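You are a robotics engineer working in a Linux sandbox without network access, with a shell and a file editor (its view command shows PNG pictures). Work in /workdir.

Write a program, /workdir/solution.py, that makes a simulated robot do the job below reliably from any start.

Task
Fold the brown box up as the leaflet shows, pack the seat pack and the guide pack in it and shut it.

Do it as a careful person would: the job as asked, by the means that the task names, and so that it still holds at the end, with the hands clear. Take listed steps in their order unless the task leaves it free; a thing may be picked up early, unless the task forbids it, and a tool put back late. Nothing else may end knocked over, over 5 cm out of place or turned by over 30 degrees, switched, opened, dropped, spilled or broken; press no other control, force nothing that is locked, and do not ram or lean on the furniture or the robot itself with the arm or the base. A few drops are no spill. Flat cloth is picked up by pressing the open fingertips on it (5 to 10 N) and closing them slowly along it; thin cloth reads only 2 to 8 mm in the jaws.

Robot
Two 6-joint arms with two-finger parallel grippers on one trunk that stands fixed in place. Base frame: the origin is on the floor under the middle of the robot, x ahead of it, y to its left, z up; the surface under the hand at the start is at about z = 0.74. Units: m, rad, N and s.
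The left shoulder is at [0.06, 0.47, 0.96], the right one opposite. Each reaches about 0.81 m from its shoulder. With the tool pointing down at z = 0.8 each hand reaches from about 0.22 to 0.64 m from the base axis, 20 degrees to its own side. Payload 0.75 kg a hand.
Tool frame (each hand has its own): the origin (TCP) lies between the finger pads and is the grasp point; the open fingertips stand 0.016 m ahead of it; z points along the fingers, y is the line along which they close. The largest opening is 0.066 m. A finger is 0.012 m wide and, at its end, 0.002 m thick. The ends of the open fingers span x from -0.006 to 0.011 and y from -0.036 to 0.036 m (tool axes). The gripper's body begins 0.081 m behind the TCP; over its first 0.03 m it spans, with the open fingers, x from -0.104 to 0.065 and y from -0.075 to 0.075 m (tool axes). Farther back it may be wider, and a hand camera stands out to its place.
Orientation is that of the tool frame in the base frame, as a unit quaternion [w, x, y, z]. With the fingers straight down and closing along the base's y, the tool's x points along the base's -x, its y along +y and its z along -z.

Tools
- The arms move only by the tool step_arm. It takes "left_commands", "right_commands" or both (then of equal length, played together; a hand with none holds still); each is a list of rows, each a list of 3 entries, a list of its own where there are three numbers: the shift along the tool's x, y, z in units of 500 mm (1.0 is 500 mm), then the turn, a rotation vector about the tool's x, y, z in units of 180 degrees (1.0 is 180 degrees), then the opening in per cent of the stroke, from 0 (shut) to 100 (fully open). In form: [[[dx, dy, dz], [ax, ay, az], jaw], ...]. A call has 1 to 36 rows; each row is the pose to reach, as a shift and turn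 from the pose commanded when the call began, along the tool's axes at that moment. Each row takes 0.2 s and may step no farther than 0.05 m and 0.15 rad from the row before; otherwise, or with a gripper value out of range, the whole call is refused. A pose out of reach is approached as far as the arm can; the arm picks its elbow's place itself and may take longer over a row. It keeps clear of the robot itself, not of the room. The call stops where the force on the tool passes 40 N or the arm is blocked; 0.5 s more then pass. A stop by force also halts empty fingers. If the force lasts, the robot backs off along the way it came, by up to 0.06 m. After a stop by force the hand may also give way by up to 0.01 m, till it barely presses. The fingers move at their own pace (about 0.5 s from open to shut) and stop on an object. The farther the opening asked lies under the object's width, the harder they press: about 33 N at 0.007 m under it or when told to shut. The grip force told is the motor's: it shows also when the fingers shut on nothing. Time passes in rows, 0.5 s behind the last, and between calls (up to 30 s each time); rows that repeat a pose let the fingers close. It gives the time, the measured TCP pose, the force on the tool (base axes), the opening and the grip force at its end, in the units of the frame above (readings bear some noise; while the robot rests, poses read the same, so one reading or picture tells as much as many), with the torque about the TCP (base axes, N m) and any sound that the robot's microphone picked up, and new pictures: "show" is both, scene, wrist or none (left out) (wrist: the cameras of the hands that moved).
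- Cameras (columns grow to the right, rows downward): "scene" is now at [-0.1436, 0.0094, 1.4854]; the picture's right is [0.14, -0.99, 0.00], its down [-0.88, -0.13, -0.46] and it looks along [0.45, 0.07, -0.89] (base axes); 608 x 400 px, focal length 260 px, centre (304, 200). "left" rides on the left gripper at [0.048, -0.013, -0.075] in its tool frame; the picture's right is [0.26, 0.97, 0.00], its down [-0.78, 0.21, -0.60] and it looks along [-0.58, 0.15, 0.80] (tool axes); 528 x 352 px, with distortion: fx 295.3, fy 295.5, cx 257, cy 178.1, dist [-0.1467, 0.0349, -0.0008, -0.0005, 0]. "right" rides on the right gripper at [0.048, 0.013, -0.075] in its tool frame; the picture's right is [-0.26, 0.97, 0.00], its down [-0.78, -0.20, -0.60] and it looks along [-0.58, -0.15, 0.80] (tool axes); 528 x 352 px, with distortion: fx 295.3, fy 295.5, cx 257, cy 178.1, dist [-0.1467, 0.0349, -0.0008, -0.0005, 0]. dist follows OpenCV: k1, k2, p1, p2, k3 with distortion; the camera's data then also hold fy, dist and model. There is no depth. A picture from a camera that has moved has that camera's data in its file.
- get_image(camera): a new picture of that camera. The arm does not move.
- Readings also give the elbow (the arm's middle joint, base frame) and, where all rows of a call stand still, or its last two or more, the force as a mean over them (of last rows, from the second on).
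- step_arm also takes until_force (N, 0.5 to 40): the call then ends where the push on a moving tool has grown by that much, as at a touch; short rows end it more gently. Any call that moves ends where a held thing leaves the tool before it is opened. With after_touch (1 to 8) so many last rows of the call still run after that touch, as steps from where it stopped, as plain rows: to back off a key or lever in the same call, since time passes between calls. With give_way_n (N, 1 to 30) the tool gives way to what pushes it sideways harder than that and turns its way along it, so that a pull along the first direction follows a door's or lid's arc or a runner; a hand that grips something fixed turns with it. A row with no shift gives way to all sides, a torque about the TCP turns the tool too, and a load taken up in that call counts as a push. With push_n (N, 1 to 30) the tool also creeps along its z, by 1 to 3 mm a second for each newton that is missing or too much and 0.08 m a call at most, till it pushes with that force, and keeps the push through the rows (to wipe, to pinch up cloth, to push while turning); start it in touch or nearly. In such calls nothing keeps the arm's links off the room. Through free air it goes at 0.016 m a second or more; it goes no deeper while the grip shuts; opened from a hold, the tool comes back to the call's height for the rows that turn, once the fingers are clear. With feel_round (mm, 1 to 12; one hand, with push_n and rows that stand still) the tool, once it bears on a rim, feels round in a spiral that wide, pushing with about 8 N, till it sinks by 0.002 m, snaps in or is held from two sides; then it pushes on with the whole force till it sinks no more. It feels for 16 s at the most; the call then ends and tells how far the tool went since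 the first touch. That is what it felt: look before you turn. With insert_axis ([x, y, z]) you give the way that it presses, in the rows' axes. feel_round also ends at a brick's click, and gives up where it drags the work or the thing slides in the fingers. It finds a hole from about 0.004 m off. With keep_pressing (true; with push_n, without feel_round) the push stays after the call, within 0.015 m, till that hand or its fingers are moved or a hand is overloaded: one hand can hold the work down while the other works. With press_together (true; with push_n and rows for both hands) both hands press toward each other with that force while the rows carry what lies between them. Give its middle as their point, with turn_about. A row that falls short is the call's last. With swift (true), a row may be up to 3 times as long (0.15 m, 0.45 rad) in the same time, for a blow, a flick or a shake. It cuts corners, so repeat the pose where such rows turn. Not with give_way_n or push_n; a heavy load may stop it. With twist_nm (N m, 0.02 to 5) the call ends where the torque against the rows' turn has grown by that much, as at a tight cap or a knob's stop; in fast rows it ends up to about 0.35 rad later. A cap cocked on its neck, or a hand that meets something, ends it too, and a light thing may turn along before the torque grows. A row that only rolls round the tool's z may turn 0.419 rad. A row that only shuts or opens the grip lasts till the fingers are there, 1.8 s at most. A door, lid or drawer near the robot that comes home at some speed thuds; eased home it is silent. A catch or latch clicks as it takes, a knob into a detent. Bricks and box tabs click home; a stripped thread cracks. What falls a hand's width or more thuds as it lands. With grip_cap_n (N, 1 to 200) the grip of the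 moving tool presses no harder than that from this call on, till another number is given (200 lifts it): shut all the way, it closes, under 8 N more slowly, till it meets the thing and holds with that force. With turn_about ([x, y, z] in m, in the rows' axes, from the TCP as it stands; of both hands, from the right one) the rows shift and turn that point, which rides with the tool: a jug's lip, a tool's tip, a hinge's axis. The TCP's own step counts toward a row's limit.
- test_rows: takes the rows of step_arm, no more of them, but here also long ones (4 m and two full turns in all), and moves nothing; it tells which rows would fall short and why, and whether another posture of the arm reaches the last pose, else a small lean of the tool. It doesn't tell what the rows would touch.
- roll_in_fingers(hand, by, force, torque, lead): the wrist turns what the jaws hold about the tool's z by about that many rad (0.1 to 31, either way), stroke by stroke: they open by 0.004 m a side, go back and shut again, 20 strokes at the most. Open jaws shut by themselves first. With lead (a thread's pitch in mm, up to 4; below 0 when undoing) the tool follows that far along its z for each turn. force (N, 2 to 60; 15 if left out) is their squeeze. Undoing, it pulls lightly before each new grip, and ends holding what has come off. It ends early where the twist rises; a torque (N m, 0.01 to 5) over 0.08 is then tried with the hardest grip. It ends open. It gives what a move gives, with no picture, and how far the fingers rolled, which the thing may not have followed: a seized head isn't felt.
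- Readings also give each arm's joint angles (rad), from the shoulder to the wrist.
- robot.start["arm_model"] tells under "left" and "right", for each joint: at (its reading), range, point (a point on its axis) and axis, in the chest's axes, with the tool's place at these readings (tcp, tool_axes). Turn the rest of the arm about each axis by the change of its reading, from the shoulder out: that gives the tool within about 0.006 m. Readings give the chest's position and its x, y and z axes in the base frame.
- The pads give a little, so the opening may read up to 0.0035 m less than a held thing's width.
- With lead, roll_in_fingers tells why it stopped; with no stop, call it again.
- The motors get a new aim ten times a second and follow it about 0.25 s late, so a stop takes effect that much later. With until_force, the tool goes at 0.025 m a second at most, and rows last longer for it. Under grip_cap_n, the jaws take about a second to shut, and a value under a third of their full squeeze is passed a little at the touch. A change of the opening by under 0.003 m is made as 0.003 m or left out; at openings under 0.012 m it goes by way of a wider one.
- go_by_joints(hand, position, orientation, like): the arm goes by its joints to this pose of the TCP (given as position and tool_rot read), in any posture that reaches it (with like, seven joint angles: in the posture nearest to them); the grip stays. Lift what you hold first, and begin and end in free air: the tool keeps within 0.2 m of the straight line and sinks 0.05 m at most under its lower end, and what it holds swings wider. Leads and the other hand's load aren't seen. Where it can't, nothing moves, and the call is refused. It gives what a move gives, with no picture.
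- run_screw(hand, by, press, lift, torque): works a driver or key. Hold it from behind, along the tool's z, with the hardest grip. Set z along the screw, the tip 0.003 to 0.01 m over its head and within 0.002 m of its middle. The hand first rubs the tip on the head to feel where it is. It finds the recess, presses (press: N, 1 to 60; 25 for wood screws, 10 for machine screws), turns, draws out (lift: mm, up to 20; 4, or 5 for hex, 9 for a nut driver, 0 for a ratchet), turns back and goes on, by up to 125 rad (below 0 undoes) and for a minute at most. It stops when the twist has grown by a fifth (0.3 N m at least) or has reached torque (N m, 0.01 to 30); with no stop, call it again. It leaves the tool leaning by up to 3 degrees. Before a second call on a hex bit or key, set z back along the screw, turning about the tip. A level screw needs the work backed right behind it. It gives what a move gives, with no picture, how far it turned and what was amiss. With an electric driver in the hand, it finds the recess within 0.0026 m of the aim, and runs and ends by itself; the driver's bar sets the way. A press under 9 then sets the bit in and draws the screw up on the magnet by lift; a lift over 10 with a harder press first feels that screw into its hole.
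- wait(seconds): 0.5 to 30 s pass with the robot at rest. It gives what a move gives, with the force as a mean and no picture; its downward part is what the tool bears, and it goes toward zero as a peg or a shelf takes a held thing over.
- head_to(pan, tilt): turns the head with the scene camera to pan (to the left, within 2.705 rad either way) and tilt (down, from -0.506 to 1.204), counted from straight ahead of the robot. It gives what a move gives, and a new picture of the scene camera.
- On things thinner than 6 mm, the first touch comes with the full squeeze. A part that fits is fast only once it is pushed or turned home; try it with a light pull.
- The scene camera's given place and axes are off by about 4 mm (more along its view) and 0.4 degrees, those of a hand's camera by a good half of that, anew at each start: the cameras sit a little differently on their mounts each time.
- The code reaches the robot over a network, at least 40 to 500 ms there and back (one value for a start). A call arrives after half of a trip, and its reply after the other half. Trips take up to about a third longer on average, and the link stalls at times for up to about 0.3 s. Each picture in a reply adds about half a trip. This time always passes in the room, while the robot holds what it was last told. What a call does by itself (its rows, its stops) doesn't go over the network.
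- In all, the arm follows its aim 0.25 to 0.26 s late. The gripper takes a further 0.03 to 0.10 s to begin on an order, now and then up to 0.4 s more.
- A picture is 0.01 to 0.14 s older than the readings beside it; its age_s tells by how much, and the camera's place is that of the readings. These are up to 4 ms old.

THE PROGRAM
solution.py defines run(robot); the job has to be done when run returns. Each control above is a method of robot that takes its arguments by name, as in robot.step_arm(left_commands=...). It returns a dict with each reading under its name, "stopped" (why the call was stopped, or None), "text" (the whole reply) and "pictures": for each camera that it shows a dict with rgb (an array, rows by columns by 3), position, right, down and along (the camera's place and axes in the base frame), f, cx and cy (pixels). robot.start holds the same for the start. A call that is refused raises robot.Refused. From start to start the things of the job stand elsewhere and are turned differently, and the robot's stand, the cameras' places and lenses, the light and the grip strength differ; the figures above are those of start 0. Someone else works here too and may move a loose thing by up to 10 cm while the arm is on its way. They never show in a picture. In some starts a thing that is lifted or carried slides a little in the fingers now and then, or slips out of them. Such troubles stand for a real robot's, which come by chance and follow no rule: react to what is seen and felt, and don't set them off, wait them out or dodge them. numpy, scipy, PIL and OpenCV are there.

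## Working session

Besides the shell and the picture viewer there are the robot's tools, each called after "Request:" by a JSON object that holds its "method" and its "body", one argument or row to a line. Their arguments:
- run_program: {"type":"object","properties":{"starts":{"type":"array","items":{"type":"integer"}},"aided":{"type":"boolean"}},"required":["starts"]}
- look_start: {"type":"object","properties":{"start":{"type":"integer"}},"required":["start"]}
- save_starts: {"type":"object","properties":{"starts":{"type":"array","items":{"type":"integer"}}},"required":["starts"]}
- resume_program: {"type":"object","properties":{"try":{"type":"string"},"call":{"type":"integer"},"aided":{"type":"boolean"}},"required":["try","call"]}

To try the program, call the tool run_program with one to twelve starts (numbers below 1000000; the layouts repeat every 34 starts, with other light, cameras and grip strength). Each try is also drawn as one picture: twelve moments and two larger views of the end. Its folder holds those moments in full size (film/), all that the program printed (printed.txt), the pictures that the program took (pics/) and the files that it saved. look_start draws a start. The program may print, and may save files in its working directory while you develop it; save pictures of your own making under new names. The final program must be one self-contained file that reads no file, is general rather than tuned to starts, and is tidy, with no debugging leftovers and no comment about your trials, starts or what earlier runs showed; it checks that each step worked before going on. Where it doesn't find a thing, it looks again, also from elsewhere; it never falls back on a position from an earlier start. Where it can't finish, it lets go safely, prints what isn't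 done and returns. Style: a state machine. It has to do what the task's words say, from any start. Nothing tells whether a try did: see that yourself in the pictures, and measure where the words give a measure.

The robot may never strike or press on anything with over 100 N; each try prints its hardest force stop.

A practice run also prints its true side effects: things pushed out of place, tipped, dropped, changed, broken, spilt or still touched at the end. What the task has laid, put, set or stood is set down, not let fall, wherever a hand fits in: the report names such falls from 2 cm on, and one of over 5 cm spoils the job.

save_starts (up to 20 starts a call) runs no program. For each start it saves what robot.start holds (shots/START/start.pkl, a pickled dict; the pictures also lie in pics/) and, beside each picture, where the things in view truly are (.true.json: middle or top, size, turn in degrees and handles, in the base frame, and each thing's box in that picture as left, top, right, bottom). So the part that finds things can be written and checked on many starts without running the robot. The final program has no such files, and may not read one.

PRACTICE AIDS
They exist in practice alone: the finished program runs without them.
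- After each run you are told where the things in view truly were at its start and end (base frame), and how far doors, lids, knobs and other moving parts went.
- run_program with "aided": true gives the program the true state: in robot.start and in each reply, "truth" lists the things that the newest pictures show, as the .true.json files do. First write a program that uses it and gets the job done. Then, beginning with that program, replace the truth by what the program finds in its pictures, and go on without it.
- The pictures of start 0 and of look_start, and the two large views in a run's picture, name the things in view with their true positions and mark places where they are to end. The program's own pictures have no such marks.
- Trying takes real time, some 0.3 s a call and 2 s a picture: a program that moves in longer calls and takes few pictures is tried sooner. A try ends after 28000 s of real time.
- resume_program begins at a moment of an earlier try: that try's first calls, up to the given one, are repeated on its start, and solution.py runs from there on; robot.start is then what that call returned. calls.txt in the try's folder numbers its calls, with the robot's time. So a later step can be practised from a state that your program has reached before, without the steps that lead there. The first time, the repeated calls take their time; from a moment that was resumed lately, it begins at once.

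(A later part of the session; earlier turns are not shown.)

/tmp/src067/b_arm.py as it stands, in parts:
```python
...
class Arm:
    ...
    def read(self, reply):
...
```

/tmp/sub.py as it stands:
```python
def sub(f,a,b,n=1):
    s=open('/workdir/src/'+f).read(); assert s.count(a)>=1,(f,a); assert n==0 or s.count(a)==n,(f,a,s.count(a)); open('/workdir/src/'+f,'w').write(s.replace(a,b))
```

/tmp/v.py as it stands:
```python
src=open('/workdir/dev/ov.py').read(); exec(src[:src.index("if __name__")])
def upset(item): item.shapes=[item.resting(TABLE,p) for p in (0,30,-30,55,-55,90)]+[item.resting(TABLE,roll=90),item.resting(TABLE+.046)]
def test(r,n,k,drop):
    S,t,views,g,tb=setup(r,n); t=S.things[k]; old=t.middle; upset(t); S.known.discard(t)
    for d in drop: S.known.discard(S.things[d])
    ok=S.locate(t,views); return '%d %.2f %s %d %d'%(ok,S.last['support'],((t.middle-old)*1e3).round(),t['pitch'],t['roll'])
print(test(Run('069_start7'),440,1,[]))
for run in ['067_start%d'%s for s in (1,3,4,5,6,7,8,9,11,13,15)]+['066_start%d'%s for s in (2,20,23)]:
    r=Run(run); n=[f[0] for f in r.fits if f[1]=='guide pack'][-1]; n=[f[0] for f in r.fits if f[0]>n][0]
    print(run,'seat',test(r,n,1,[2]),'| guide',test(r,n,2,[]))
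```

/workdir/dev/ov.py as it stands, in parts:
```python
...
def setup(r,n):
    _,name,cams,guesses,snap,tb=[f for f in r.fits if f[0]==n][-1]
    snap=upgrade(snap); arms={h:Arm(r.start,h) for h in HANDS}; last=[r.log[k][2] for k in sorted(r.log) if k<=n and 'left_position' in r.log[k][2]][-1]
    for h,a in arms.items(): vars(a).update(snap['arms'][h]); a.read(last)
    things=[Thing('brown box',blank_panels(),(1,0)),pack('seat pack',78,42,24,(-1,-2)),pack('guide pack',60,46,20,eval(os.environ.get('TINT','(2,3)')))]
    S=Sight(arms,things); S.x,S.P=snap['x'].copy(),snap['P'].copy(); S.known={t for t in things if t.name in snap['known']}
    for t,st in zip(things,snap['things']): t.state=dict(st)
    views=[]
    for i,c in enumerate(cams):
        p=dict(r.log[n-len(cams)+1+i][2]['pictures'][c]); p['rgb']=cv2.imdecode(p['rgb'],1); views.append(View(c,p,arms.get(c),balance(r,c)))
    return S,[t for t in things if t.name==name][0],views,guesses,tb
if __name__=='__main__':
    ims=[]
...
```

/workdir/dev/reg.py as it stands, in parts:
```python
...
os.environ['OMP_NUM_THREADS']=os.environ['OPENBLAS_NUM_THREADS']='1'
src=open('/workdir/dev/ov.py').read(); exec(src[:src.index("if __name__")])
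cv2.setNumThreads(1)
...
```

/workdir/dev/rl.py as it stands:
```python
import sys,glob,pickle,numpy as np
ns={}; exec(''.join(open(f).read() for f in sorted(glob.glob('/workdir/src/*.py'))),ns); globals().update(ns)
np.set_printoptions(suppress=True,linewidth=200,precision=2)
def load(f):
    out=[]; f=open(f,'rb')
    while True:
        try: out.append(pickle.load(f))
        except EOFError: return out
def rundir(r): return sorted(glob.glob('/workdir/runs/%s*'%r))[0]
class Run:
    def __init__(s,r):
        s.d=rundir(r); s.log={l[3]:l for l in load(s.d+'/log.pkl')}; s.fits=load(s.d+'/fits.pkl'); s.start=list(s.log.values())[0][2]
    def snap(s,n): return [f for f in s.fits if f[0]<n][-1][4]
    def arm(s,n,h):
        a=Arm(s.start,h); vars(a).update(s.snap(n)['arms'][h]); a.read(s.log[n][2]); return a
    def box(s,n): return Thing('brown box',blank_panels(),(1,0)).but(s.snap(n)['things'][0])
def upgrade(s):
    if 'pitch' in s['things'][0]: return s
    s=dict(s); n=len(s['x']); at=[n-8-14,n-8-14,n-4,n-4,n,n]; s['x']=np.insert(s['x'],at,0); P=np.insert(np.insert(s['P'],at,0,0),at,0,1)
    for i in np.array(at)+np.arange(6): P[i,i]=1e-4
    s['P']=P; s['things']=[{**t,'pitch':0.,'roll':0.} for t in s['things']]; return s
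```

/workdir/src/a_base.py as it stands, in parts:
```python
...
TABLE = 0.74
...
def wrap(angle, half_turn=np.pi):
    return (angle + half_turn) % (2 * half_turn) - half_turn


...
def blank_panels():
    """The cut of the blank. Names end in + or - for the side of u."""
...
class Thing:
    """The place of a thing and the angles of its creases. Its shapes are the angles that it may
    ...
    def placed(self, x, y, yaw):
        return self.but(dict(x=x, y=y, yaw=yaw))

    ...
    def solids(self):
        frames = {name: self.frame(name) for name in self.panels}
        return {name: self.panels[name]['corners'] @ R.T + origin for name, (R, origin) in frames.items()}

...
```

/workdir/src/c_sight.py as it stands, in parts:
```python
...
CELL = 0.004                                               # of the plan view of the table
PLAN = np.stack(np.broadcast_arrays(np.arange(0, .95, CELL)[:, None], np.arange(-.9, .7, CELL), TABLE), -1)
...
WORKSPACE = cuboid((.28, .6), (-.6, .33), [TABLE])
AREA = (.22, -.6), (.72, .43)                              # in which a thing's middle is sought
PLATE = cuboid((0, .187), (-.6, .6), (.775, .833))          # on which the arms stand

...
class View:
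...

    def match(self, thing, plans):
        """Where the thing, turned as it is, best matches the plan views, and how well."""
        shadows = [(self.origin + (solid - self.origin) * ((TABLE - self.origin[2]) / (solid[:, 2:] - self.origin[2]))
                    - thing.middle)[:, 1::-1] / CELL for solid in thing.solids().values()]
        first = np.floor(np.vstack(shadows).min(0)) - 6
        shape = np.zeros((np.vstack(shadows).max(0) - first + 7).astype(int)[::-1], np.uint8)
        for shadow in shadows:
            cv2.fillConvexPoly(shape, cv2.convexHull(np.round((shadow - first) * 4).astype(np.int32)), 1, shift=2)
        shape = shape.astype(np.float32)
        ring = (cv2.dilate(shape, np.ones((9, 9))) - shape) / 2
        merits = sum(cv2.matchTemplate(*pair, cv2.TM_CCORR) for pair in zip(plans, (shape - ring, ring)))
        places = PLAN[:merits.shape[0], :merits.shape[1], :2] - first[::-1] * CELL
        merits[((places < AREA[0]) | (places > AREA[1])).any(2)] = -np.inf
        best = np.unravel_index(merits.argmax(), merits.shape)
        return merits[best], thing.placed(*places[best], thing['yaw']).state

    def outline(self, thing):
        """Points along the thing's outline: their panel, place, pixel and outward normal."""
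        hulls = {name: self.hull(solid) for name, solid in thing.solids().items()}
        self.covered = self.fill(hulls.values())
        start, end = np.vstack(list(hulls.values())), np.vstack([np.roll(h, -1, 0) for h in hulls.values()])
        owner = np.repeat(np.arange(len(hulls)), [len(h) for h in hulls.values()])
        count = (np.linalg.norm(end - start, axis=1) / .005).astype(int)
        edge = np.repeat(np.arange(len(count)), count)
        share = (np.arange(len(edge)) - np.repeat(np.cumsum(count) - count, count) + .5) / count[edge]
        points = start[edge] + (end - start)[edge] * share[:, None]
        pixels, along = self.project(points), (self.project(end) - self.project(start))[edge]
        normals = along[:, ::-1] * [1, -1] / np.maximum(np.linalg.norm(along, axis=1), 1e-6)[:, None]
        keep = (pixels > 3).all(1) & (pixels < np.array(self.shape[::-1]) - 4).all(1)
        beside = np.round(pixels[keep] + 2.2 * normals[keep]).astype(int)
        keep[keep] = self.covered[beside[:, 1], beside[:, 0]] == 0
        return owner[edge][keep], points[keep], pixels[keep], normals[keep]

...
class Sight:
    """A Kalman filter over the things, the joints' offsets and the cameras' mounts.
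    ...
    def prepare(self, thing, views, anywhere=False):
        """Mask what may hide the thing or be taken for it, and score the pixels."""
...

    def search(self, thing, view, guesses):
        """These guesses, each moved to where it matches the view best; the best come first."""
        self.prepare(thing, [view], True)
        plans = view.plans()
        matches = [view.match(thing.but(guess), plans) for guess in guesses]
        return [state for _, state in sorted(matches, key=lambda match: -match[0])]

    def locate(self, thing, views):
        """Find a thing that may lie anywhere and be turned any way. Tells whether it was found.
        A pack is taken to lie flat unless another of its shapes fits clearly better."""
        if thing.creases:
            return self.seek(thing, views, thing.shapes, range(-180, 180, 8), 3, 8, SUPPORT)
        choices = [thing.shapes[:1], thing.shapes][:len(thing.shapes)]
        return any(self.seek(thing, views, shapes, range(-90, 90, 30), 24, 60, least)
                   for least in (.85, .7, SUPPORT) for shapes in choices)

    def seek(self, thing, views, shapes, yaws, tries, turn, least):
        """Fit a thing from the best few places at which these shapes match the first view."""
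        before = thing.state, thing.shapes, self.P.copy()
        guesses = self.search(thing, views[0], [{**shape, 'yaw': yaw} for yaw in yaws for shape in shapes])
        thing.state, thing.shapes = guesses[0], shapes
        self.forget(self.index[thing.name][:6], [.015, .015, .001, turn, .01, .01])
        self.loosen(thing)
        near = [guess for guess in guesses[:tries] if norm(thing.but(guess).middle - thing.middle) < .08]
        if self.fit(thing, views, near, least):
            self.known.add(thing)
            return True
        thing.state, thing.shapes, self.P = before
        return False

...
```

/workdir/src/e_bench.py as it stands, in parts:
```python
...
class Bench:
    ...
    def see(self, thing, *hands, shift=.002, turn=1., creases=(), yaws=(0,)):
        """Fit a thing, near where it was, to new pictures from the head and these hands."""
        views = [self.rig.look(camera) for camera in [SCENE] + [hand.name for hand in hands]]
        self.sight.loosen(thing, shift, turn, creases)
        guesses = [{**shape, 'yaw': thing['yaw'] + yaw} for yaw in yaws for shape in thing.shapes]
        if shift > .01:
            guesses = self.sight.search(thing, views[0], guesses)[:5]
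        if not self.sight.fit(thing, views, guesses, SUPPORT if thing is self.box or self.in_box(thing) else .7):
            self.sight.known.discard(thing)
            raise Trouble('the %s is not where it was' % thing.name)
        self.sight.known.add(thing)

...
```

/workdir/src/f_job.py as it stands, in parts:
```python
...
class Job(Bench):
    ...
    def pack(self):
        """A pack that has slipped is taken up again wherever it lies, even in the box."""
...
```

View /tmp/a.png

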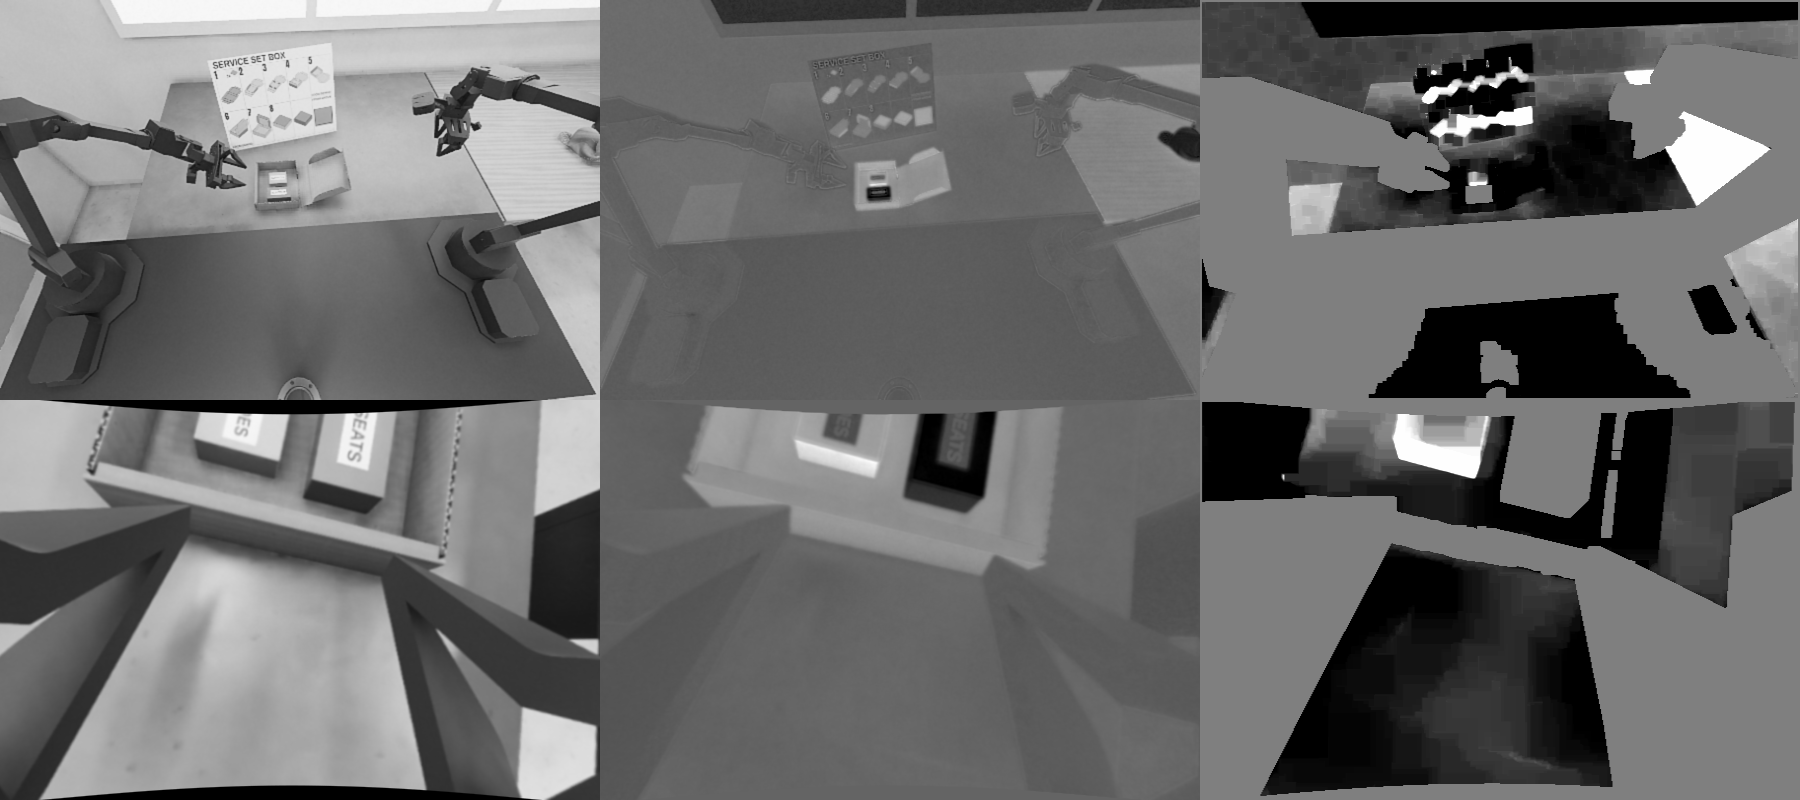

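```bash
cd /workdir && cat > /tmp/e.py <<'EOF'
exec(open('/workdir/dev/sub.py').read())
s=open('/workdir/src/c_sight.py').read()
a=s.index("    def match(self, thing, plans):"); b=s.index("    def outline(self, thing):")
s=s[:a]+'''    def match(self, thing, plans):
        """How well the thing, turned as it is, matches the plan views with its middle in each cell."""
        shadows = [(self.origin + (solid - self.origin) * ((TABLE - self.origin[2]) / (solid[:, 2:] - self.origin[2]))
                    - thing.middle)[:, 1::-1] / CELL for solid in thing.solids().values()]
        span = np.vstack(shadows + [(0, 0)]).clip(-99, 99)
        middle = 6 - np.floor(span.min(0)).astype(int)
        shape = np.zeros((span.max(0).astype(int) + middle + 7)[::-1], np.uint8)
        for shadow in shadows:
            cv2.fillConvexPoly(shape, cv2.convexHull(np.round((shadow + middle) * 4).astype(np.int32)), 1, shift=2)
        shape = shape.astype(np.float32)
        ring = (cv2.dilate(shape, np.ones((9, 9))) - shape) / 2
        return sum(cv2.filter2D(plan, -1, template, anchor=tuple(middle.tolist()), borderType=cv2.BORDER_CONSTANT)
                   for plan, template in zip(plans, (shape - ring, ring)))

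'''+s[b:]
a=s.index("    def search(self, thing, view, guesses):"); b=s.index("    def locate(self")
s=s[:a]+'''    def search(self, thing, views, guesses):
        """These guesses, each moved to where it matches the views best; the best come first."""
        self.prepare(thing, views, True)
        plans, matches = {view: view.plans() for view in views}, []
        for guess in map(thing.but, guesses):
            merits = sum(view.match(guess, plans[view]) for view in views)[AREA]
            x, y, _ = PLAN[AREA][merits.argmax()]
            matches.append((merits.max(), guess.placed(x, y, guess['yaw']).state))
        return [state for _, state in sorted(matches, key=lambda match: -match[0])]

'''+s[b:]
open('/workdir/src/c_sight.py','w').write(s)
sub('c_sight.py','''AREA = (.22, -.6), (.72, .43)                              # in which a thing's middle is sought
''','''AREA = (np.abs(PLAN - [.47, -.085, TABLE]) < [.25, .515, 1]).all(2)   # in which a thing's middle is sought
''')
sub('c_sight.py','self.search(thing, views[0], ','self.search(thing, views, ')
sub('c_sight.py','these shapes match the first view.','these shapes match the views.')
sub('e_bench.py','self.sight.search(thing, views[0], guesses)','self.sight.search(thing, views[:1], guesses)')
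EOF
python3 /tmp/e.py && python3 dev/build.py final && time python3 /tmp/v.py; grep -n "search" dev/*.py | head
```

```text
built
1 0.93 [-0. -0. -1.] 0 0
067_start1 seat 1 0.94 [ 2. -1. -1.] 0 0 | guide 1 0.76 [ 0.  3. -2.] 0 0
067_start3 seat 1 1.00 [-1.  0. -1.] 0 0 | guide 1 1.00 [-0. -0. -1.] 0 0
067_start4 seat 1 0.97 [ 2. -0. -1.] 0 0 | guide 1 0.65 [ 2.  1. -1.] 0 0
067_start5 seat 1 0.99 [ 1. -1. -1.] 0 0 | guide 1 0.97 [ 1.  0. -1.] 0 0
067_start6 seat 1 1.00 [ 2. -0. -1.] 0 0 | guide 1 0.94 [0. 2. 0.] 0 0
067_start7 seat 1 1.00 [ 1. -0. -1.] 0 0 | guide 1 0.98 [-0.  0. -1.] 0 0
067_start8 seat 1 0.98 [ 2. -0. -1.] 0 0 | guide 1 0.97 [-1. -0. -1.] 0 0
067_start9 seat 1 0.95 [ 0. -0. -1.] 0 0 | guide 1 0.98 [0. 1. 0.] 0 0
067_start11 seat 1 0.91 [ 1. -0. -1.] 0 0 | guide 1 0.94 [ 1. -0. -1.] 0 0
067_start13 seat 1 0.84 [ 2. -0. -1.] 0 0 | guide 1 0.86 [-1.  3.  6.] -8 0
067_start15 seat 1 0.88 [-0. -0. -1.] 0 0 | guide 1 0.86 [-2.  0. -2.] 0 0
066_start2 seat 1 0.95 [ 3. -0. -1.] 0 0 | guide 1 0.97 [ 0.  3. -1.] 0 0
066_start20 seat 1 1.00 [ 1. -0. -1.] 0 0 | guide 1 0.88 [ 0. -0. -2.] 0 0
066_start23 seat 1 0.93 [ 2.  0. -1.] 0 0 | guide 1 0.94 [-3.  2. -1.] 0 0
dev/lib1.py:43:        s.heard+=[l for l in r.get('text','').split('\n') if re.search('sound|heard|click|microph|thud',l)]
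dev/lib1.py:91:                m=re.search(r'in row (\d+).*left the tool',r['stopped'] or '')
dev/wrap.py:24:        s.notes+=[l for l in r.get('text','').split('\n') if re.search('heard',l)]+(['STOP '+r['stopped'][:60]] if r.get('stopped') else [])
real	0m22.651s
user	0m22.339s
sys	0m0.362s
```

```bash
cd /workdir && ls -t dev | head -40; cat dev/dry2.py | head -70; cat dev/sum.sh; cat dev/pk.sh; cat dev/wrap.py | cut -c1-260
```

```text
reg.py
ov.py
pk.sh
rl.py
wrap.py
dry2.py
sub.py
build.py
sum.sh
vt.py
x
ops.py
angs.py
dry.py
lib1.py
exp.py
wr.py
lagp.py
mk.sh
lib0.py
view.py
model.py
cal17.pkl
calib.py
vis0.py
half.npy
poses.npy
geo.py
mont.py
"""dry2.py START [first state]: kinematic dry run of src/"""
import sys,os,pickle,traceback,glob,json
for f in sorted(glob.glob('/workdir/src/*.py')): exec(compile(open(f).read(),f,'exec'))
from scipy.optimize import nnls
np.set_printoptions(suppress=True,linewidth=200,precision=2)
STIFFNESS=STIFFNESS*1e6
N=int(sys.argv[1]); V='-v' in sys.argv; UNTIL=[a[6:] for a in sys.argv if a.startswith('until=')]
st=pickle.load(open('/workdir/shots/%d/start.pkl'%N,'rb')); jj=json.load(open('/workdir/shots/%d/pics/000_scene.true.json'%N)); T={t['name']:t for t in (jj if isinstance(jj,list) else [v for v in jj.values() if isinstance(v,list)][0])}
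PLATE=cuboid((0.0,0.187),(-.6,.6),(.775,.833))
def dist(A,B):
    D=(A[:,None]-B[None]).reshape(-1,3)*1e3; x,_=nnls(np.vstack([D.T,np.full(len(D),1e3)]),[0,0,0,1e3],maxiter=2000); return float(np.linalg.norm(D.T@x/x.sum()))
PARTS='f f f f f f rail big wrist cam'.split()
class Fake:
    class Refused(Exception): pass
    def __init__(s):
        s.start=st; s.A={h:Arm(st,h) for h in HANDS}; s.q={h:s.A[h].q for h in HANDS}; s.cmd={h:s.A[h].command for h in HANDS}; s.w={h:66. for h in HANDS}; s.t=0; s.reset(); s.free=None; s.n=0
    def reset(s): s.gap={}; s.room={h:9 for h in HANDS}; s.q5={h:9 for h in HANDS}; s.far={h:0 for h in HANDS}
    def true(s,h): return s.q[h]+s.A[h].slack(s.q[h])[0]
    def rep(s):
        r={'stopped':None,'text':'click' if getattr(s,'state','')=='latch_front' else '','time_s':s.t}; s.n+=1
        for h in HANDS:
            q=s.true(h); p,R=s.A[h].chain.forward(q)[:2]; x,y,z,w=Rotation.from_matrix(R).as_quat(); r.update({h+'_position':p,h+'_tool_rot':[w,x,y,z],h+'_joint angles':np.insert(q,2,0),h+'_width':s.w[h]/1e3,h+'_contact_force':[0,0,19]})
        return r
    def check(s,h):
        H={}
        for k in HANDS: a=s.A[k]; a.q=s.true(k)-(0 if not J.rig.hands[k].force.any() else s.true(k)-J.rig.hands[k].goal if k!=h else 0); a.width=s.w[k]; H[k]=list(zip(PARTS,a.solids()))
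        a=s.A[h]; L=a.chain.limits; s.room[h]=min(s.room[h],np.minimum(a.q-L[:,0],L[:,1]-a.q).min()); s.q5[h]=min(s.q5[h],abs(a.q[4])); s.far[h]=max(s.far[h],a.reach_of(*a.pose()))
        def note(k,d):
            if d<s.gap.get(k,(12,))[0]: s.gap[k]=(round(d),s.n)
        o=RIGHT if h==LEFT else LEFT
        for k,A in H[h]:
            if k!='f': note(h[0]+'.'+k+'/table',(A[:,2].min()-.74)*1e3)
            for n,B in [('plate',PLATE)]+[(o[0]+'.'+x,y) for x,y in H[o]]+(list(J.box.solids().items())+[(p.name,p.corners()) for p in J.packs] if s.free else []):
                if (np.maximum(A.min(0)-B.max(0),B.min(0)-A.max(0))<.012).all(): note(h[0]+'.'+k+'/'+n,dist(A,B))
    def step_arm(s,**k):
        h=LEFT if 'left_commands' in k else RIGHT; assert len([x for x in k if 'commands' in x])==1; p0,R0=s.cmd[h]; rows=k[h+'_commands']; assert len(rows)<=36
        for d,w,j in rows:
            s.cmd[h]=(p0+R0@np.array(d)*.5,R0@turned(np.array(w)*np.pi)); q,e=s.A[h].chain.inverse(*s.cmd[h],s.q[h])
            if abs(q-s.q[h]).max()>.6: s.gap['JUMP '+h]=((q-s.q[h]).round(1),s.n)
            if e>1e-3: s.gap['SHORT '+h]=(e,s.n)
            s.q[h]=q; s.w[h]=j*.66; s.check(h)
        s.t+=len(rows)*.2+.7; return s.rep()
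    def go_by_joints(s,hand,position,orientation,like=None):
        w,x,y,z=orientation; s.cmd[hand]=(np.array(position),Rotation.from_quat([x,y,z,w]).as_matrix()); s.q[hand]=s.A[hand].chain.inverse(*s.cmd[hand],np.array(like)[JOINTS])[0]; s.t+=3; return s.rep()
    def wait(s,seconds): s.t+=seconds; return s.rep()
F=Fake(); J=Job(F); pics=[0]
def see(self,thing,*hands,creases=(),**k):
    pics[0]+=1+len(hands); sh=thing.shapes; thing.shapes=[{}]; n=list(sh[0])
    if n and n[0][:4]=='side': thing.state[n[0]]=min(85,thing[n[0]]+29)
    elif F.state=='shut': thing.state.update(sh[0])
    else: thing.state.update(sh[-1])
Sight.fit=lambda *a:True; Sight.touch=lambda *a:None
def find(self,thing):
    t=T[thing.name]; thing.state=thing.placed(*t['centre'][:2],wrap(t['yaw']-180,180)).state; self.sight.known.add(thing)
Bench.see=see; Bench.find=find; Bench.check_grip=lambda *a:None; Rig.look=lambda *a:None; Sight.clearance=lambda *a:-np.linalg.norm(PLAN-[.44,-.46,.74],axis=2)
_t=Hand.travel
def trav(h,*a,**k):
    F.free=True
    try: _t(h,*a,**k)
    finally: F.free=None
Hand.travel=trav
state='look'; J.pending='calibrate'
while state!='done' and state not in UNTIL:
    F.state=state; F.reset(); t=F.t
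    try: nxt=getattr(J,state)()
    except Exception: print(N,state,''.join(traceback.format_exc().splitlines(True)[-11:])); break
    bad=F.gap or min(F.room.values())<.1 or min(F.q5.values())<.15
    if V or bad: print(N,state,'%.0fs'%(F.t-t),' '.join('%s room %.2f q5 %.2f far %.3f;'%(h[0],F.room[h],F.q5[h],F.far[h]) for h in HANDS if F.far[h]),F.gap)
    state=nxt
if V: print('time %.0f calls %d pics %d'%(F.t,F.n,pics[0]))
#!/bin/bash
# sum.sh [n]: states and troubles of the last run
cd /workdir; r=$(ls -d runs/*/ | tail -1 | cut -c6-8); r=${1:-$r}
for d in runs/${r}_*; do echo "== $d $(grep '^##' $d/out.txt | awk '{printf "%s:%s ",$3,$2}')$(grep '^## end' $d/out.txt | cut -d' ' -f4-7)"; grep -E "FAIL|^[a-z_]+:|Error|Trouble|Lost" $d/out.txt | cut -c1-190 | head -${N:-8}; done
#!/bin/bash
cd /workdir; d=$(ls -d runs/*/ | tail -1); echo $d; grep -E "DROP|Error|line [0-9]|^[a-zN_ ]+:|^ v .*(seat|guide)|FAIL|draw|set_aside|## end" $d/out.txt | sed -E 's/ F\[[^]]*\]//; s/moved\[[^]]*\] //' | grep -v "^ v [0-9]* pack [a-z ]* s ok" | cut -c1-150 | head -${1:-70}; date


# ================================================================ development wrapper
import pickle, sys, traceback, os, time
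np.set_printoptions(suppress=True, linewidth=200, precision=2)
NAMES={'front':'front wall','top':'wall top','inner':'inner wall','back':'back wall','lid':'lid','flap':'lid flap','side+':'left side','side-':'right side','front ear+':'left front ear','front ear-':'right front ear','back ear+':'left back ear','back ear-':'ri
def short(k): return k.replace('front ear','fe').replace('back ear','be')
def true_box(truth,box):
    T={t['name'].replace('brown box ',''):t for t in truth}
    if 'brown box' not in T: return box.but({k:T[n]['now'] for k,n in NAMES.items() if n in T})
    b=T['brown box']; out=box.placed(b['centre'][0],b['centre'][1],b['yaw']-180).but({k:T[n]['now'] for k,n in NAMES.items() if n in T}).but({'z':.7415,'tilt':b['tilt']})
    A=[];B=[]
    for k,n in NAMES.items():
        if n in T and k in('front','back','side+','side-'): A.append(box.panels[k]['pivot']); B.append(T[n]['pivot'])
    if len(A)>=3:
        A=np.array(A+[[0,0,0]]);B=np.array(B+[b['centre']]); R=Rotation.align_vectors(B-B.mean(0),A-A.mean(0))[0].as_matrix(); t=B.mean(0)-R@A.mean(0)
        y=np.degrees(np.arctan2(R[1,0],R[0,0])); out=out.placed(t[0],t[1],out['yaw']+np.clip(wrap(y-out['yaw'],180),-.5,.5))
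    return out.but({'yaw':wrap(out['yaw'],180)})
class Log:
    def __init__(s,robot):
        s.robot=robot; s.start=robot.start; s.Refused=robot.Refused; s.f=open('log.pkl','wb'); s.n=0; s.t=0; s.notes=[]; s.tb=Thing('box',blank_panels(),0); s.T={}; s.said={}; s.note('start',{},robot.start)
    def note(s,name,k,r):
        s.t=r.get('time_s',s.t); s.tb=true_box(r.get('truth',[]),s.tb); s.T.update({t['name']:t for t in r.get('truth',[])})
        s.notes+=[l for l in r.get('text','').split('\n') if re.search('heard',l)]+(['STOP '+r['stopped'][:60]] if r.get('stopped') else [])
        if 'left_position' in r: s.last=r
        q=dict(r); q['pictures']={c:{**p,'rgb':cv2.imencode('.png',np.asarray(p['rgb']))[1]} for c,p in r.get('pictures',{}).items()}
        pickle.dump((name,k,q,s.n),s.f); s.f.flush()
    def __getattr__(s,name):
        fn=getattr(s.robot,name)
        def call(**k):
            r=fn(**k); s.n+=1; s.note(name,k,r); return r
        return call
def fmt(v,d=0): return '['+' '.join('%.*f'%(d,x) for x in v)+']'
def tip_force(a):
    mid,half=a.slack(a.q); e=a.q-a.chain.inverse(*a.command,a.q)[0]-mid; w=1/(half*STIFFNESS)
    return np.linalg.lstsq(a.chain.jacobian(a.q+a.offset,TIP)[:3].T*w[:,None],-e*STIFFNESS*w,rcond=None)[0]
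ARM=('offset','low','high','jaw','command','goal','drag','force')
OWN=('stowed','rig','left','right','hands','box','packs','sight')
def snapshot(j):
    return dict(arms={a.name:{k:getattr(a,k) for k in ARM} for a in j.hands},things=[t.state for t in j.sight.things],shapes=[t.shapes for t in j.sight.things],clicks=j.rig.clicks,stowed=[t.name for t in j.stowed],balances=j.rig.balances,x=j.sight.x,P=j.sight.
def upgrade(s):
    if 'pitch' in s['things'][0]: return s
    s=dict(s); n=len(s['x']); at=[n-8-14,n-8-14,n-4,n-4,n,n]; s['x']=np.insert(s['x'],at,0); P=np.insert(np.insert(s['P'],at,0,0),at,0,1)
    for i in np.array(at)+np.arange(6): P[i,i]=1e-4
    s['P']=P; s['things']=[{**t,'pitch':0.,'roll':0.} for t in s['things']]; return s
def restore(j,s):
    for a in j.hands: vars(a).update(s['arms'][a.name])
    s=upgrade(s); j.stowed={t for t in j.packs if t.name in s.get('stowed',())}
    for t,st in zip(j.sight.things,s['things']): t.state=dict(st)
    for t,st in zip(j.sight.things,s.get('shapes',[])): t.shapes=st
    j.rig.clicks=s.get('clicks',0); j.rig.balances=dict(s.get('balances',{}))
    if 'shapes' not in s:
        a,b=[j.sight.index[t.name] for t in j.packs]; j.packs[0].state,j.packs[1].state=j.packs[1].state,j.packs[0].state
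    j.sight.x,j.sight.P=s['x'].copy(),s['P'].copy(); j.sight.known={t for t in j.sight.things if t.name in s["known"]}; vars(j).update(s['own'])
class Enough(Exception): pass
def run(robot):
    if not globals().get('LOUD'): sys.stdout.flush(); sys.stdout=open('out.txt','w',buffering=1)
    L=Log(robot); j=Job(L); first='look'; keep=open('states.pkl','wb'); fits=open('fits.pkl','wb'); marks=open('marks.pkl','wb'); t0=time.time()
    if RESUME: L.n,first,s=pickle.loads(RESUME); restore(j,s)
    def who():
        f=sys._getframe(2); out=[]
        while f and len(out)<2:
            n=f.f_code.co_name
            if n not in('_run_module_as_main',"_run_code","run_path","play","see",'travel','track','wrapped','run','send','fit','locate') and n[0]!='<': out.append(n)
            f=f.f_back
        return '.'.join(out[::-1])
    def changes():
        b=L.tb; t=' '.join('%s %.0f'%(short(k),b[k]) for k in NAMES if abs(b[k]-L.said.get(k,0))>(.9 if k=='top' else 1.5)); L.said.update({k:b[k] for k in NAMES if abs(b[k]-L.said.get(k,0))>(.9 if k=='top' else 1.5)})
        pose=np.array([b['x']*1e3,b['y']*1e3,b['yaw']])
        if (np.abs(pose-L.said.get('pose',0))>[1.5,1.5,1]).any(): t='box%s '%fmt(pose)+t; L.said['pose']=pose
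        if b.state.get('tilt',0)>1: t+=' tilt %d'%b['tilt']
        t+=' '+' '.join(L.notes); L.notes.clear(); return t
    play=Path.play
    def played(path,*a,**k):
        try: play(path,*a,**k)
        finally:
            pickle.dump((L.n,snapshot(j)),marks); marks.flush()
            h=path.hand; b=j.box; print('  m',L.n,who(),h.name[0]+fmt(b.local(h.pose()[0]),1),'e'+fmt((h.pose()[0]-path.p)@b.R*1e3),'F'+fmt(tip_force(h)@b.R),'w%.1f'%h.width,changes())
    Path.play=played
    fit=Sight.fit
    def fitted(S,thing,views,guesses=({},),*a,**k):
        pickle.dump((L.n,thing.name,[v.camera for v in views],list(guesses),snapshot(j),L.tb.state),fits); fits.flush(); was=thing.but({})
        ok=fit(S,thing,views,guesses,*a,**k); t=''
        if thing is j.box: b=L.tb; t=' '.join('%s %.0f/%.0f'%(short(k),thing[k],b[k]) for k in NAMES if abs(thing[k]-b[k])>3); half=180
        else: T=L.T.get(thing.name,{'centre':[0,0,0],'yaw':0}); b=thing.placed(*T['centre'][:2],T['yaw']); half=90; t='p%.0f r%.0f tilt %s z %.0f/%.0f'%(thing['pitch'],thing['roll'],T.get('tilt'),thing['z']*1e3,T['centre'][2]*1e3)
        print(' v',L.n,who(),thing.name[:5],''.join(v.camera[0] for v in views),'ok' if ok else 'FAIL','%.2f/%d s%.0f'%(S.last['support'],S.last['count'],S.last['surprise']),'moved'+fmt([*((thing.middle-was.middle)[:2]*1e3),thing['yaw']-was['yaw']]),
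              'err'+fmt([*((thing.middle-b.middle)[:2]*1e3),wrap(thing['yaw']-b['yaw'],half)],1) if L.T else fmt([*(thing.middle[:2]*1e3),thing['yaw']])+' '.join('%s %.0f'%(short(k),thing[k]) for k in thing.keys[4:] if abs(thing[k]-was[k])>3),t if L.T else '',
        pickle.dump((L.n,snapshot(j)),marks); marks.flush()
        return ok
    Sight.fit=fitted
    for name in STATES:
        def wrapped(name=name,f=getattr(j,name)):
            pickle.dump((L.n,name,snapshot(j)),keep); keep.flush(); print('##',L.n,name,'t %.0f real %.0f'%(L.t,time.time()-t0),changes())
            if name==UNTIL: raise Enough()
            return f()
        setattr(j,name,wrapped)
    try: j.run(first)
    except Enough: pass
    except Exception: print(traceback.format_exc())
    print('## end',L.n,'t %.0f real %.0f'%(L.t,time.time()-t0),changes(),*[fmt(np.degrees(a.offset),1) for a in j.hands])
```

```bash
cd /workdir && cat > /tmp/v3.py <<'EOF'
src=open('/workdir/dev/ov.py').read(); exec(src[:src.index("if __name__")])
import time
for run in ['067_start%d'%s for s in (1,3,4,5,6,7,8,9,11,13,14,15)]+['066_start%d'%s for s in (2,20,23)]:
    r=Run(run); out=run
    S,t,views,g,tb=setup(r,r.fits[0][0]); S=Sight(S.arms,[Thing('brown box',blank_panels(),(1,0)),pack('seat pack',78,42,24,(-1,-2)),pack('guide pack',60,46,20,(2,3))])
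    T={t['name']:t for t in r.log[r.fits[0][0]][2]['truth']}
    for t in S.things:
        t0=time.time(); ok=S.locate(t,views); c=T[t.name]; out+=' | %d %.2f %s %.0f %.1fs'%(ok,S.last['support'],((t.middle-c['centre'])[:2]*1e3).round(),wrap(t['yaw']-c['yaw']-180,180 if t.creases else 90),time.time()-t0)
    print(out)
EOF
python3 /tmp/v3.py; for s in 0 12 14; do python3 dev/dry2.py $s | cut -c1-260; done
```

```text
067_start1 | 1 0.98 [1. 4.] 0 0.5s | 1 1.00 [2. 3.] 0 0.1s | 1 0.98 [-2.  2.] -1 0.1s
067_start3 | 1 1.00 [-1.  3.] -0 0.6s | 1 1.00 [-0.  3.] 0 0.1s | 1 0.96 [-4.  2.] 0 0.1s
067_start4 | 1 0.99 [-0.  8.] 0 0.6s | 1 1.00 [-0.  8.] 0 0.2s | 1 1.00 [-4.  8.] -1 0.2s
067_start5 | 1 0.99 [-0.  4.] -1 0.7s | 1 1.00 [3. 4.] -2 0.2s | 1 1.00 [2. 2.] -1 0.2s
067_start6 | 1 0.98 [0. 1.] 0 0.6s | 1 1.00 [3. 2.] -1 0.2s | 1 1.00 [2. 0.] -3 0.2s
067_start7 | 1 1.00 [ 6. 12.] -0 0.6s | 1 1.00 [ 4. 10.] 0 0.2s | 1 1.00 [ 4. 10.] 0 0.2s
067_start8 | 1 0.99 [ 7. 12.] -0 0.6s | 1 1.00 [ 9. 12.] 1 0.2s | 1 1.00 [ 7. 11.] -1 0.2s
067_start9 | 1 0.96 [ 3. -5.] 0 0.6s | 1 1.00 [ 2. -5.] 0 0.1s | 1 1.00 [ 0. -6.] -4 0.2s
067_start11 | 1 1.00 [8. 1.] 0 0.6s | 1 1.00 [7. 1.] 1 0.2s | 1 1.00 [3. 1.] -3 0.2s
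067_start13 | 1 0.98 [-0.  7.] 0 0.6s | 1 0.96 [2. 7.] -0 0.2s | 1 1.00 [0. 6.] 5 0.2s
067_start14 | 1 1.00 [-3.  6.] -0 0.6s | 1 1.00 [-3.  4.] -1 0.2s | 1 0.98 [-6.  3.] -0 0.2s
067_start15 | 1 0.98 [ 1. -3.] -0 0.6s | 1 1.00 [ 2. -2.] -1 0.2s | 1 1.00 [ 0. -3.] 1 0.2s
066_start2 | 1 0.96 [-8. -4.] -0 0.6s | 1 1.00 [-5. -1.] -1 0.2s | 1 1.00 [-8. -2.] 2 0.2s
066_start20 | 1 0.98 [-2.  1.] 0 0.6s | 1 1.00 [-1.  2.] 1 0.2s | 1 1.00 [-5.  0.] -1 0.2s
066_start23 | 1 0.98 [1. 1.] -0 0.7s | 1 1.00 [3. 0.] 1 0.2s | 1 1.00 [ 2. -1.] -4 0.2s
0 fold_ears 156s l room 0.33 q5 0.54 far 0.502; r room 0.17 q5 0.49 far 0.589; {'r.big/l.rail': (8, 92)}
0 latch_front 40s l room 0.44 q5 0.79 far 0.480; r room 0.21 q5 0.54 far 0.576; {'r.f/l.rail': (10, 139)}
12 fold_ears 156s l room 0.33 q5 0.55 far 0.503; r room 0.16 q5 0.49 far 0.590; {'r.big/l.rail': (11, 105)}
12 crease_front 42s l room 0.15 q5 0.29 far 0.522; r room 0.44 q5 0.64 far 0.513; {'l.f/side-': (11, 131)}
12 latch_front 40s l room 0.44 q5 0.78 far 0.480; r room 0.21 q5 0.54 far 0.576; {'r.f/l.rail': (10, 152)}
14 fold_ears 156s l room 0.33 q5 0.55 far 0.503; r room 0.17 q5 0.49 far 0.589; {'r.big/l.rail': (7, 91)}
14 latch_front 40s l room 0.44 q5 0.78 far 0.480; r room 0.21 q5 0.54 far 0.576; {'r.f/l.rail': (11, 138)}
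```

```bash
cd /workdir && python3 dev/build.py && rm -rf /tmp/src070 && cp -r src /tmp/src070
```

```text
built
```

Request:
{"method": "run_program", "body": {
  "starts": [14,34,44,46,50,51,52,53,54,55,56,57],
  "aided": true
}}

```text
start 14: the program ran to its end; ended at 1095 s after 417 calls; force stops 3, the hardest at 40 N; side effects: none; picture: runs/070_start14/film.png
truly, at the start (base frame, m): brown box middle [0.477, -0.164, 0.741], turned 174.0 degrees; seat pack middle [0.439, 0.145, 0.752], turned 33.0 degrees; brown box inside top [0.476, -0.165, 0.743], turned 174.0 degrees; guide pack middle [0.571, 0.128, 0.75], turned -121.0 degrees; brown box right back ear middle [0.365, -0.245, 0.741], turned to 0.0 degrees (shut 90.0, open 0.0); brown box back wall middle [0.467, -0.256, 0.741], turned to -0.0 degrees (shut 90.0, open 0.0); brown box right lid wing middle [0.365, -0.337, 0.741], turned to 0.0 degrees (shut 90.0, open 0.0); brown box lid middle [0.458, -0.344, 0.741], turned to 0.0 degrees (shut 90.0, open 0.0); brown box right side middle [0.374, -0.153, 0.741], turned to 0.0 degrees (shut 90.0, open 0.0); brown box lid flap middle [0.449, -0.427, 0.741], turned to 0.0 degrees (shut 90.0, open 0.0); brown box left back ear middle [0.569, -0.266, 0.741], turned to 0.0 degrees (shut 90.0, open 0.0); brown box left lid wing middle [0.55, -0.356, 0.741], turned to 0.0 degrees (shut 90.0, open 0.0); brown box left side middle [0.579, -0.174, 0.741], turned to 0.0 degrees (shut 90.0, open 0.0); brown box right front ear middle [0.384, -0.058, 0.741], turned to -0.0 degrees (shut 90.0, open 0.0); brown box front wall middle [0.486, -0.071, 0.741], turned to -0.0 degrees (shut 90.0, open 0.0); brown box wall top middle [0.489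, -0.046, 0.741], turned to -0.0 degrees (shut 90.0, open 0.0)
truly, at the end (base frame, m): brown box inside top [0.371, 0.022, 0.743], turned 180.0 degrees; brown box wall top middle [0.372, 0.093, 0.785], turned to 85.9 degrees (shut 90.0, open 0.0); brown box front wall middle [0.372, 0.096, 0.763], turned to 89.3 degrees (shut 90.0, open 0.0); brown box back wall middle [0.37, -0.047, 0.763], turned to 90.4 degrees (shut 90.0, open 0.0); brown box inner wall middle [0.372, 0.089, 0.764], turned to 93.2 degrees (shut 90.0, open 0.0); brown box lid middle [0.371, 0.019, 0.781], turned to 92.4 degrees (shut 90.0, open 0.0); brown box right lid wing middle [0.293, 0.022, 0.765], turned to 87.5 degrees (shut 90.0, open 0.0); brown box right side middle [0.289, 0.025, 0.763], turned to 89.5 degrees (shut 90.0, open 0.0); brown box left side middle [0.453, 0.023, 0.763], turned to 89.5 degrees (shut 90.0, open 0.0)
truly, parts that move: brown box right back ear turns from 90 (shut) to 0 (open) degrees: 0 at the start, -1.7 to 147.5 on the way, 89.8 at the end; brown box back wall turns from 90 (shut) to 0 (open) degrees: -0 at the start, -0.9 to 90.7 on the way, 90.4 at the end; brown box right lid wing turns from 90 (shut) to 0 (open) degrees: 0 at the start, -0.6 to 144.5 on the way, 87.5 at the end; brown box lid turns from 90 (shut) to 0 (open) degrees: 0 at the start, -1.2 to 92.4 on the way, 92.4 at the end; brown box right side turns from 90 (shut) to 0 (open) degrees: 0 at the start, 0 to 140.3 on the way, 89.5 at the end; brown box lid flap turns from 90 (shut) to 0 (open) degrees: 0 at the start, -14.1 to 133.4 on the way, 87.9 at the end; brown box left back ear turns from 90 (shut) to 0 (open) degrees: 0 at the start, -20.3 to 146.8 on the way, 89.8 at the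 end; brown box left lid wing turns from 90 (shut) to 0 (open) degrees: 0 at the start, 0 to 142.9 on the way, 87.5 at the end

start 34: the program ran to its end; ended at 1052 s after 401 calls; force stops 0; side effects: none; picture: runs/070_start34/film.png
truly, at the start (base frame, m): brown box middle [0.401, -0.208, 0.741], turned 135.0 degrees; seat pack middle [0.349, 0.057, 0.752], turned -95.0 degrees; brown box inside top [0.4, -0.209, 0.743], turned 135.0 degrees; guide pack middle [0.487, 0.136, 0.75], turned -49.0 degrees; brown box back wall middle [0.335, -0.274, 0.741], turned to -0.0 degrees (shut 90.0, open 0.0); brown box right side middle [0.329, -0.135, 0.741], turned to 0.0 degrees (shut 90.0, open 0.0); brown box right back ear middle [0.263, -0.201, 0.741], turned to 0.0 degrees (shut 90.0, open 0.0); brown box lid middle [0.273, -0.336, 0.741], turned to 0.0 degrees (shut 90.0, open 0.0); brown box left side middle [0.474, -0.281, 0.741], turned to 0.0 degrees (shut 90.0, open 0.0); brown box left back ear middle [0.409, -0.346, 0.741], turned to 0.0 degrees (shut 90.0, open 0.0); brown box front wall middle [0.467, -0.142, 0.741], turned to -0.0 degrees (shut 90.0, open 0.0); brown box right lid wing middle [0.205, -0.272, 0.741], turned to 0.0 degrees (shut 90.0, open 0.0); brown box right front ear middle [0.396, -0.068, 0.741], turned to -0.0 degrees (shut 90.0, open 0.0); brown box wall top middle [0.485, -0.124, 0.741], turned to -0.0 degrees (shut 90.0, open 0.0); brown box left lid wing middle [0.337, -0.404, 0.741], turned to 0.0 degrees (shut 90.0, open 0.0); brown box inner wall middle [0.502, -0.107, 0.741], turned to 0.0 degrees (shut 90.0, open 0.0)
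truly, at the end (base frame, m): brown box inside top [0.366, 0.025, 0.743], turned -180.0 degrees; brown box wall top middle [0.365, 0.095, 0.785], turned to 89.3 degrees (shut 90.0, open 0.0); brown box front wall middle [0.365, 0.099, 0.763], turned to 89.3 degrees (shut 90.0, open 0.0); brown box back wall middle [0.366, -0.045, 0.763], turned to 89.2 degrees (shut 90.0, open 0.0); brown box inner wall middle [0.365, 0.091, 0.763], turned to 89.8 degrees (shut 90.0, open 0.0); brown box lid middle [0.366, 0.021, 0.781], turned to 93.6 degrees (shut 90.0, open 0.0); brown box right side middle [0.284, 0.026, 0.763], turned to 89.6 degrees (shut 90.0, open 0.0); brown box left side middle [0.447, 0.027, 0.763], turned to 89.5 degrees (shut 90.0, open 0.0); leaflet middle [0.712, -0.148, 0.873], turned -84.0 degrees
truly, parts that move: brown box back wall turns from 90 (shut) to 0 (open) degrees: -0 at the start, -1.1 to 90.6 on the way, 89.2 at the end; brown box right side turns from 90 (shut) to 0 (open) degrees: 0 at the start, 0 to 143.6 on the way, 89.6 at the end; brown box right back ear turns from 90 (shut) to 0 (open) degrees: 0 at the start, -8.6 to 146.2 on the way, 89.5 at the end; brown box lid turns from 90 (shut) to 0 (open) degrees: 0 at the start, -2.4 to 94.1 on the way, 93.6 at the end; brown box left side turns from 90 (shut) to 0 (open) degrees: 0 at the start, 0 to 142.1 on the way, 89.5 at the end; brown box left back ear turns from 90 (shut) to 0 (open) degrees: 0 at the start, -17.4 to 147.1 on the way, 87 at the end; brown box front wall turns from 90 (shut) to 0 (open) degrees: -0 at the start, -3 to 90.7 on the way, 89.3 at the end; brown box right lid wing turns from 90 (shut) to 0 (open) degrees: 0 at the start, -0.2 to 144.8 on the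 way, 87.5 at the end

start 44: the program ran to its end; ended at 1125 s after 413 calls; force stops 0; side effects: none; picture: runs/070_start44/film.png
truly, at the start (base frame, m): brown box middle [0.471, -0.15, 0.741], turned -163.0 degrees; seat pack middle [0.432, 0.154, 0.752], turned 30.0 degrees; brown box inside top [0.472, -0.152, 0.743], turned -163.0 degrees; guide pack middle [0.589, 0.186, 0.75], turned -53.0 degrees; brown box right front ear middle [0.345, -0.09, 0.741], turned to -0.0 degrees (shut 90.0, open 0.0); brown box right side middle [0.373, -0.181, 0.741], turned to 0.0 degrees (shut 90.0, open 0.0); brown box front wall middle [0.444, -0.061, 0.741], turned to -0.0 degrees (shut 90.0, open 0.0); brown box wall top middle [0.437, -0.037, 0.741], turned to -0.0 degrees (shut 90.0, open 0.0); brown box inner wall middle [0.429, -0.014, 0.741], turned to 0.0 degrees (shut 90.0, open 0.0); brown box right back ear middle [0.4, -0.269, 0.741], turned to 0.0 degrees (shut 90.0, open 0.0); brown box back wall middle [0.499, -0.239, 0.741], turned to -0.0 degrees (shut 90.0, open 0.0); brown box left front ear middle [0.542, -0.029, 0.741], turned to -0.0 degrees (shut 90.0, open 0.0); brown box right lid wing middle [0.437, -0.354, 0.741], turned to 0.0 degrees (shut 90.0, open 0.0); brown box left side middle [0.57, -0.12, 0.741], turned to 0.0 degrees (shut 90.0, open 0.0)
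truly, at the end (base frame, m): brown box inside top [0.372, 0.028, 0.743], turned -180.0 degrees; brown box wall top middle [0.371, 0.099, 0.785], turned to 86.5 degrees (shut 90.0, open 0.0); brown box front wall middle [0.371, 0.102, 0.763], turned to 89.3 degrees (shut 90.0, open 0.0); brown box back wall middle [0.372, -0.041, 0.763], turned to 90.4 degrees (shut 90.0, open 0.0); brown box inner wall middle [0.371, 0.095, 0.764], turned to 92.5 degrees (shut 90.0, open 0.0); brown box lid middle [0.372, 0.025, 0.781], turned to 92.3 degrees (shut 90.0, open 0.0); brown box right lid wing middle [0.294, 0.027, 0.765], turned to 87.5 degrees (shut 90.0, open 0.0); brown box right side middle [0.29, 0.029, 0.763], turned to 89.5 degrees (shut 90.0, open 0.0); brown box left side middle [0.454, 0.03, 0.763], turned to 89.5 degrees (shut 90.0, open 0.0)
truly, parts that move: brown box right front ear turns from 90 (shut) to 0 (open) degrees: -0 at the start, -23.8 to 145.8 on the way, 89.5 at the end; brown box right side turns from 90 (shut) to 0 (open) degrees: 0 at the start, 0 to 144.5 on the way, 89.5 at the end; brown box front wall turns from 90 (shut) to 0 (open) degrees: -0 at the start, -3.4 to 91.2 on the way, 89.3 at the end; brown box wall top turns from 90 (shut) to 0 (open) degrees: -0 at the start, -0.1 to 90.9 on the way, 86.5 at the end; brown box inner wall turns from 90 (shut) to 0 (open) degrees: 0 at the start, 0 to 122.1 on the way, 92.5 at the end; brown box right back ear turns from 90 (shut) to 0 (open) degrees: 0 at the start, -23.8 to 146.4 on the way, 89.8 at the end; brown box back wall turns from 90 (shut) to 0 (open) degrees: -0 at the start, -0.9 to 90.7 on the way, 90.4 at the end; brown box left front ear turns from 90 (shut) to 0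 (open) degrees: -0 at the start, -23 to 147.1 on the way, 89.5 at the end

start 46: the program ran to its end; ended at 1290 s after 471 calls; force stops 2, the hardest at 40 N; side effects: none; picture: runs/070_start46/film.png
truly, at the start (base frame, m): brown box middle [0.529, -0.181, 0.741], turned 2.0 degrees; seat pack middle [0.43, 0.245, 0.752], turned 84.0 degrees; brown box inside top [0.529, -0.179, 0.743], turned 2.0 degrees; guide pack middle [0.548, 0.283, 0.75], turned 121.0 degrees; brown box left side middle [0.426, -0.185, 0.741], turned to 0.0 degrees (shut 90.0, open 0.0); brown box left back ear middle [0.422, -0.093, 0.741], turned to 0.0 degrees (shut 90.0, open 0.0); brown box left front ear middle [0.43, -0.28, 0.741], turned to -0.0 degrees (shut 90.0, open 0.0); brown box left lid wing middle [0.428, -0.001, 0.741], turned to 0.0 degrees (shut 90.0, open 0.0); brown box back wall middle [0.525, -0.088, 0.741], turned to -0.0 degrees (shut 90.0, open 0.0); brown box front wall middle [0.533, -0.274, 0.741], turned to -0.0 degrees (shut 90.0, open 0.0); brown box wall top middle [0.534, -0.299, 0.741], turned to -0.0 degrees (shut 90.0, open 0.0); brown box lid middle [0.521, 0.0, 0.741], turned to 0.0 degrees (shut 90.0, open 0.0); brown box inner wall middle [0.535, -0.323, 0.741], turned to 0.0 degrees (shut 90.0, open 0.0); brown box right side middle [0.632, -0.177, 0.741], turned to 0.0 degrees (shut 90.0, open 0.0); brown box lid flap middle [0.518, 0.084, 0.741], turned to 0.0 degrees (shut 90.0, open 0.0); brown box right back ear middle [0.628, -0.084, 0.741], turned to 0.0 degrees (shut 90.0, open 0.0)
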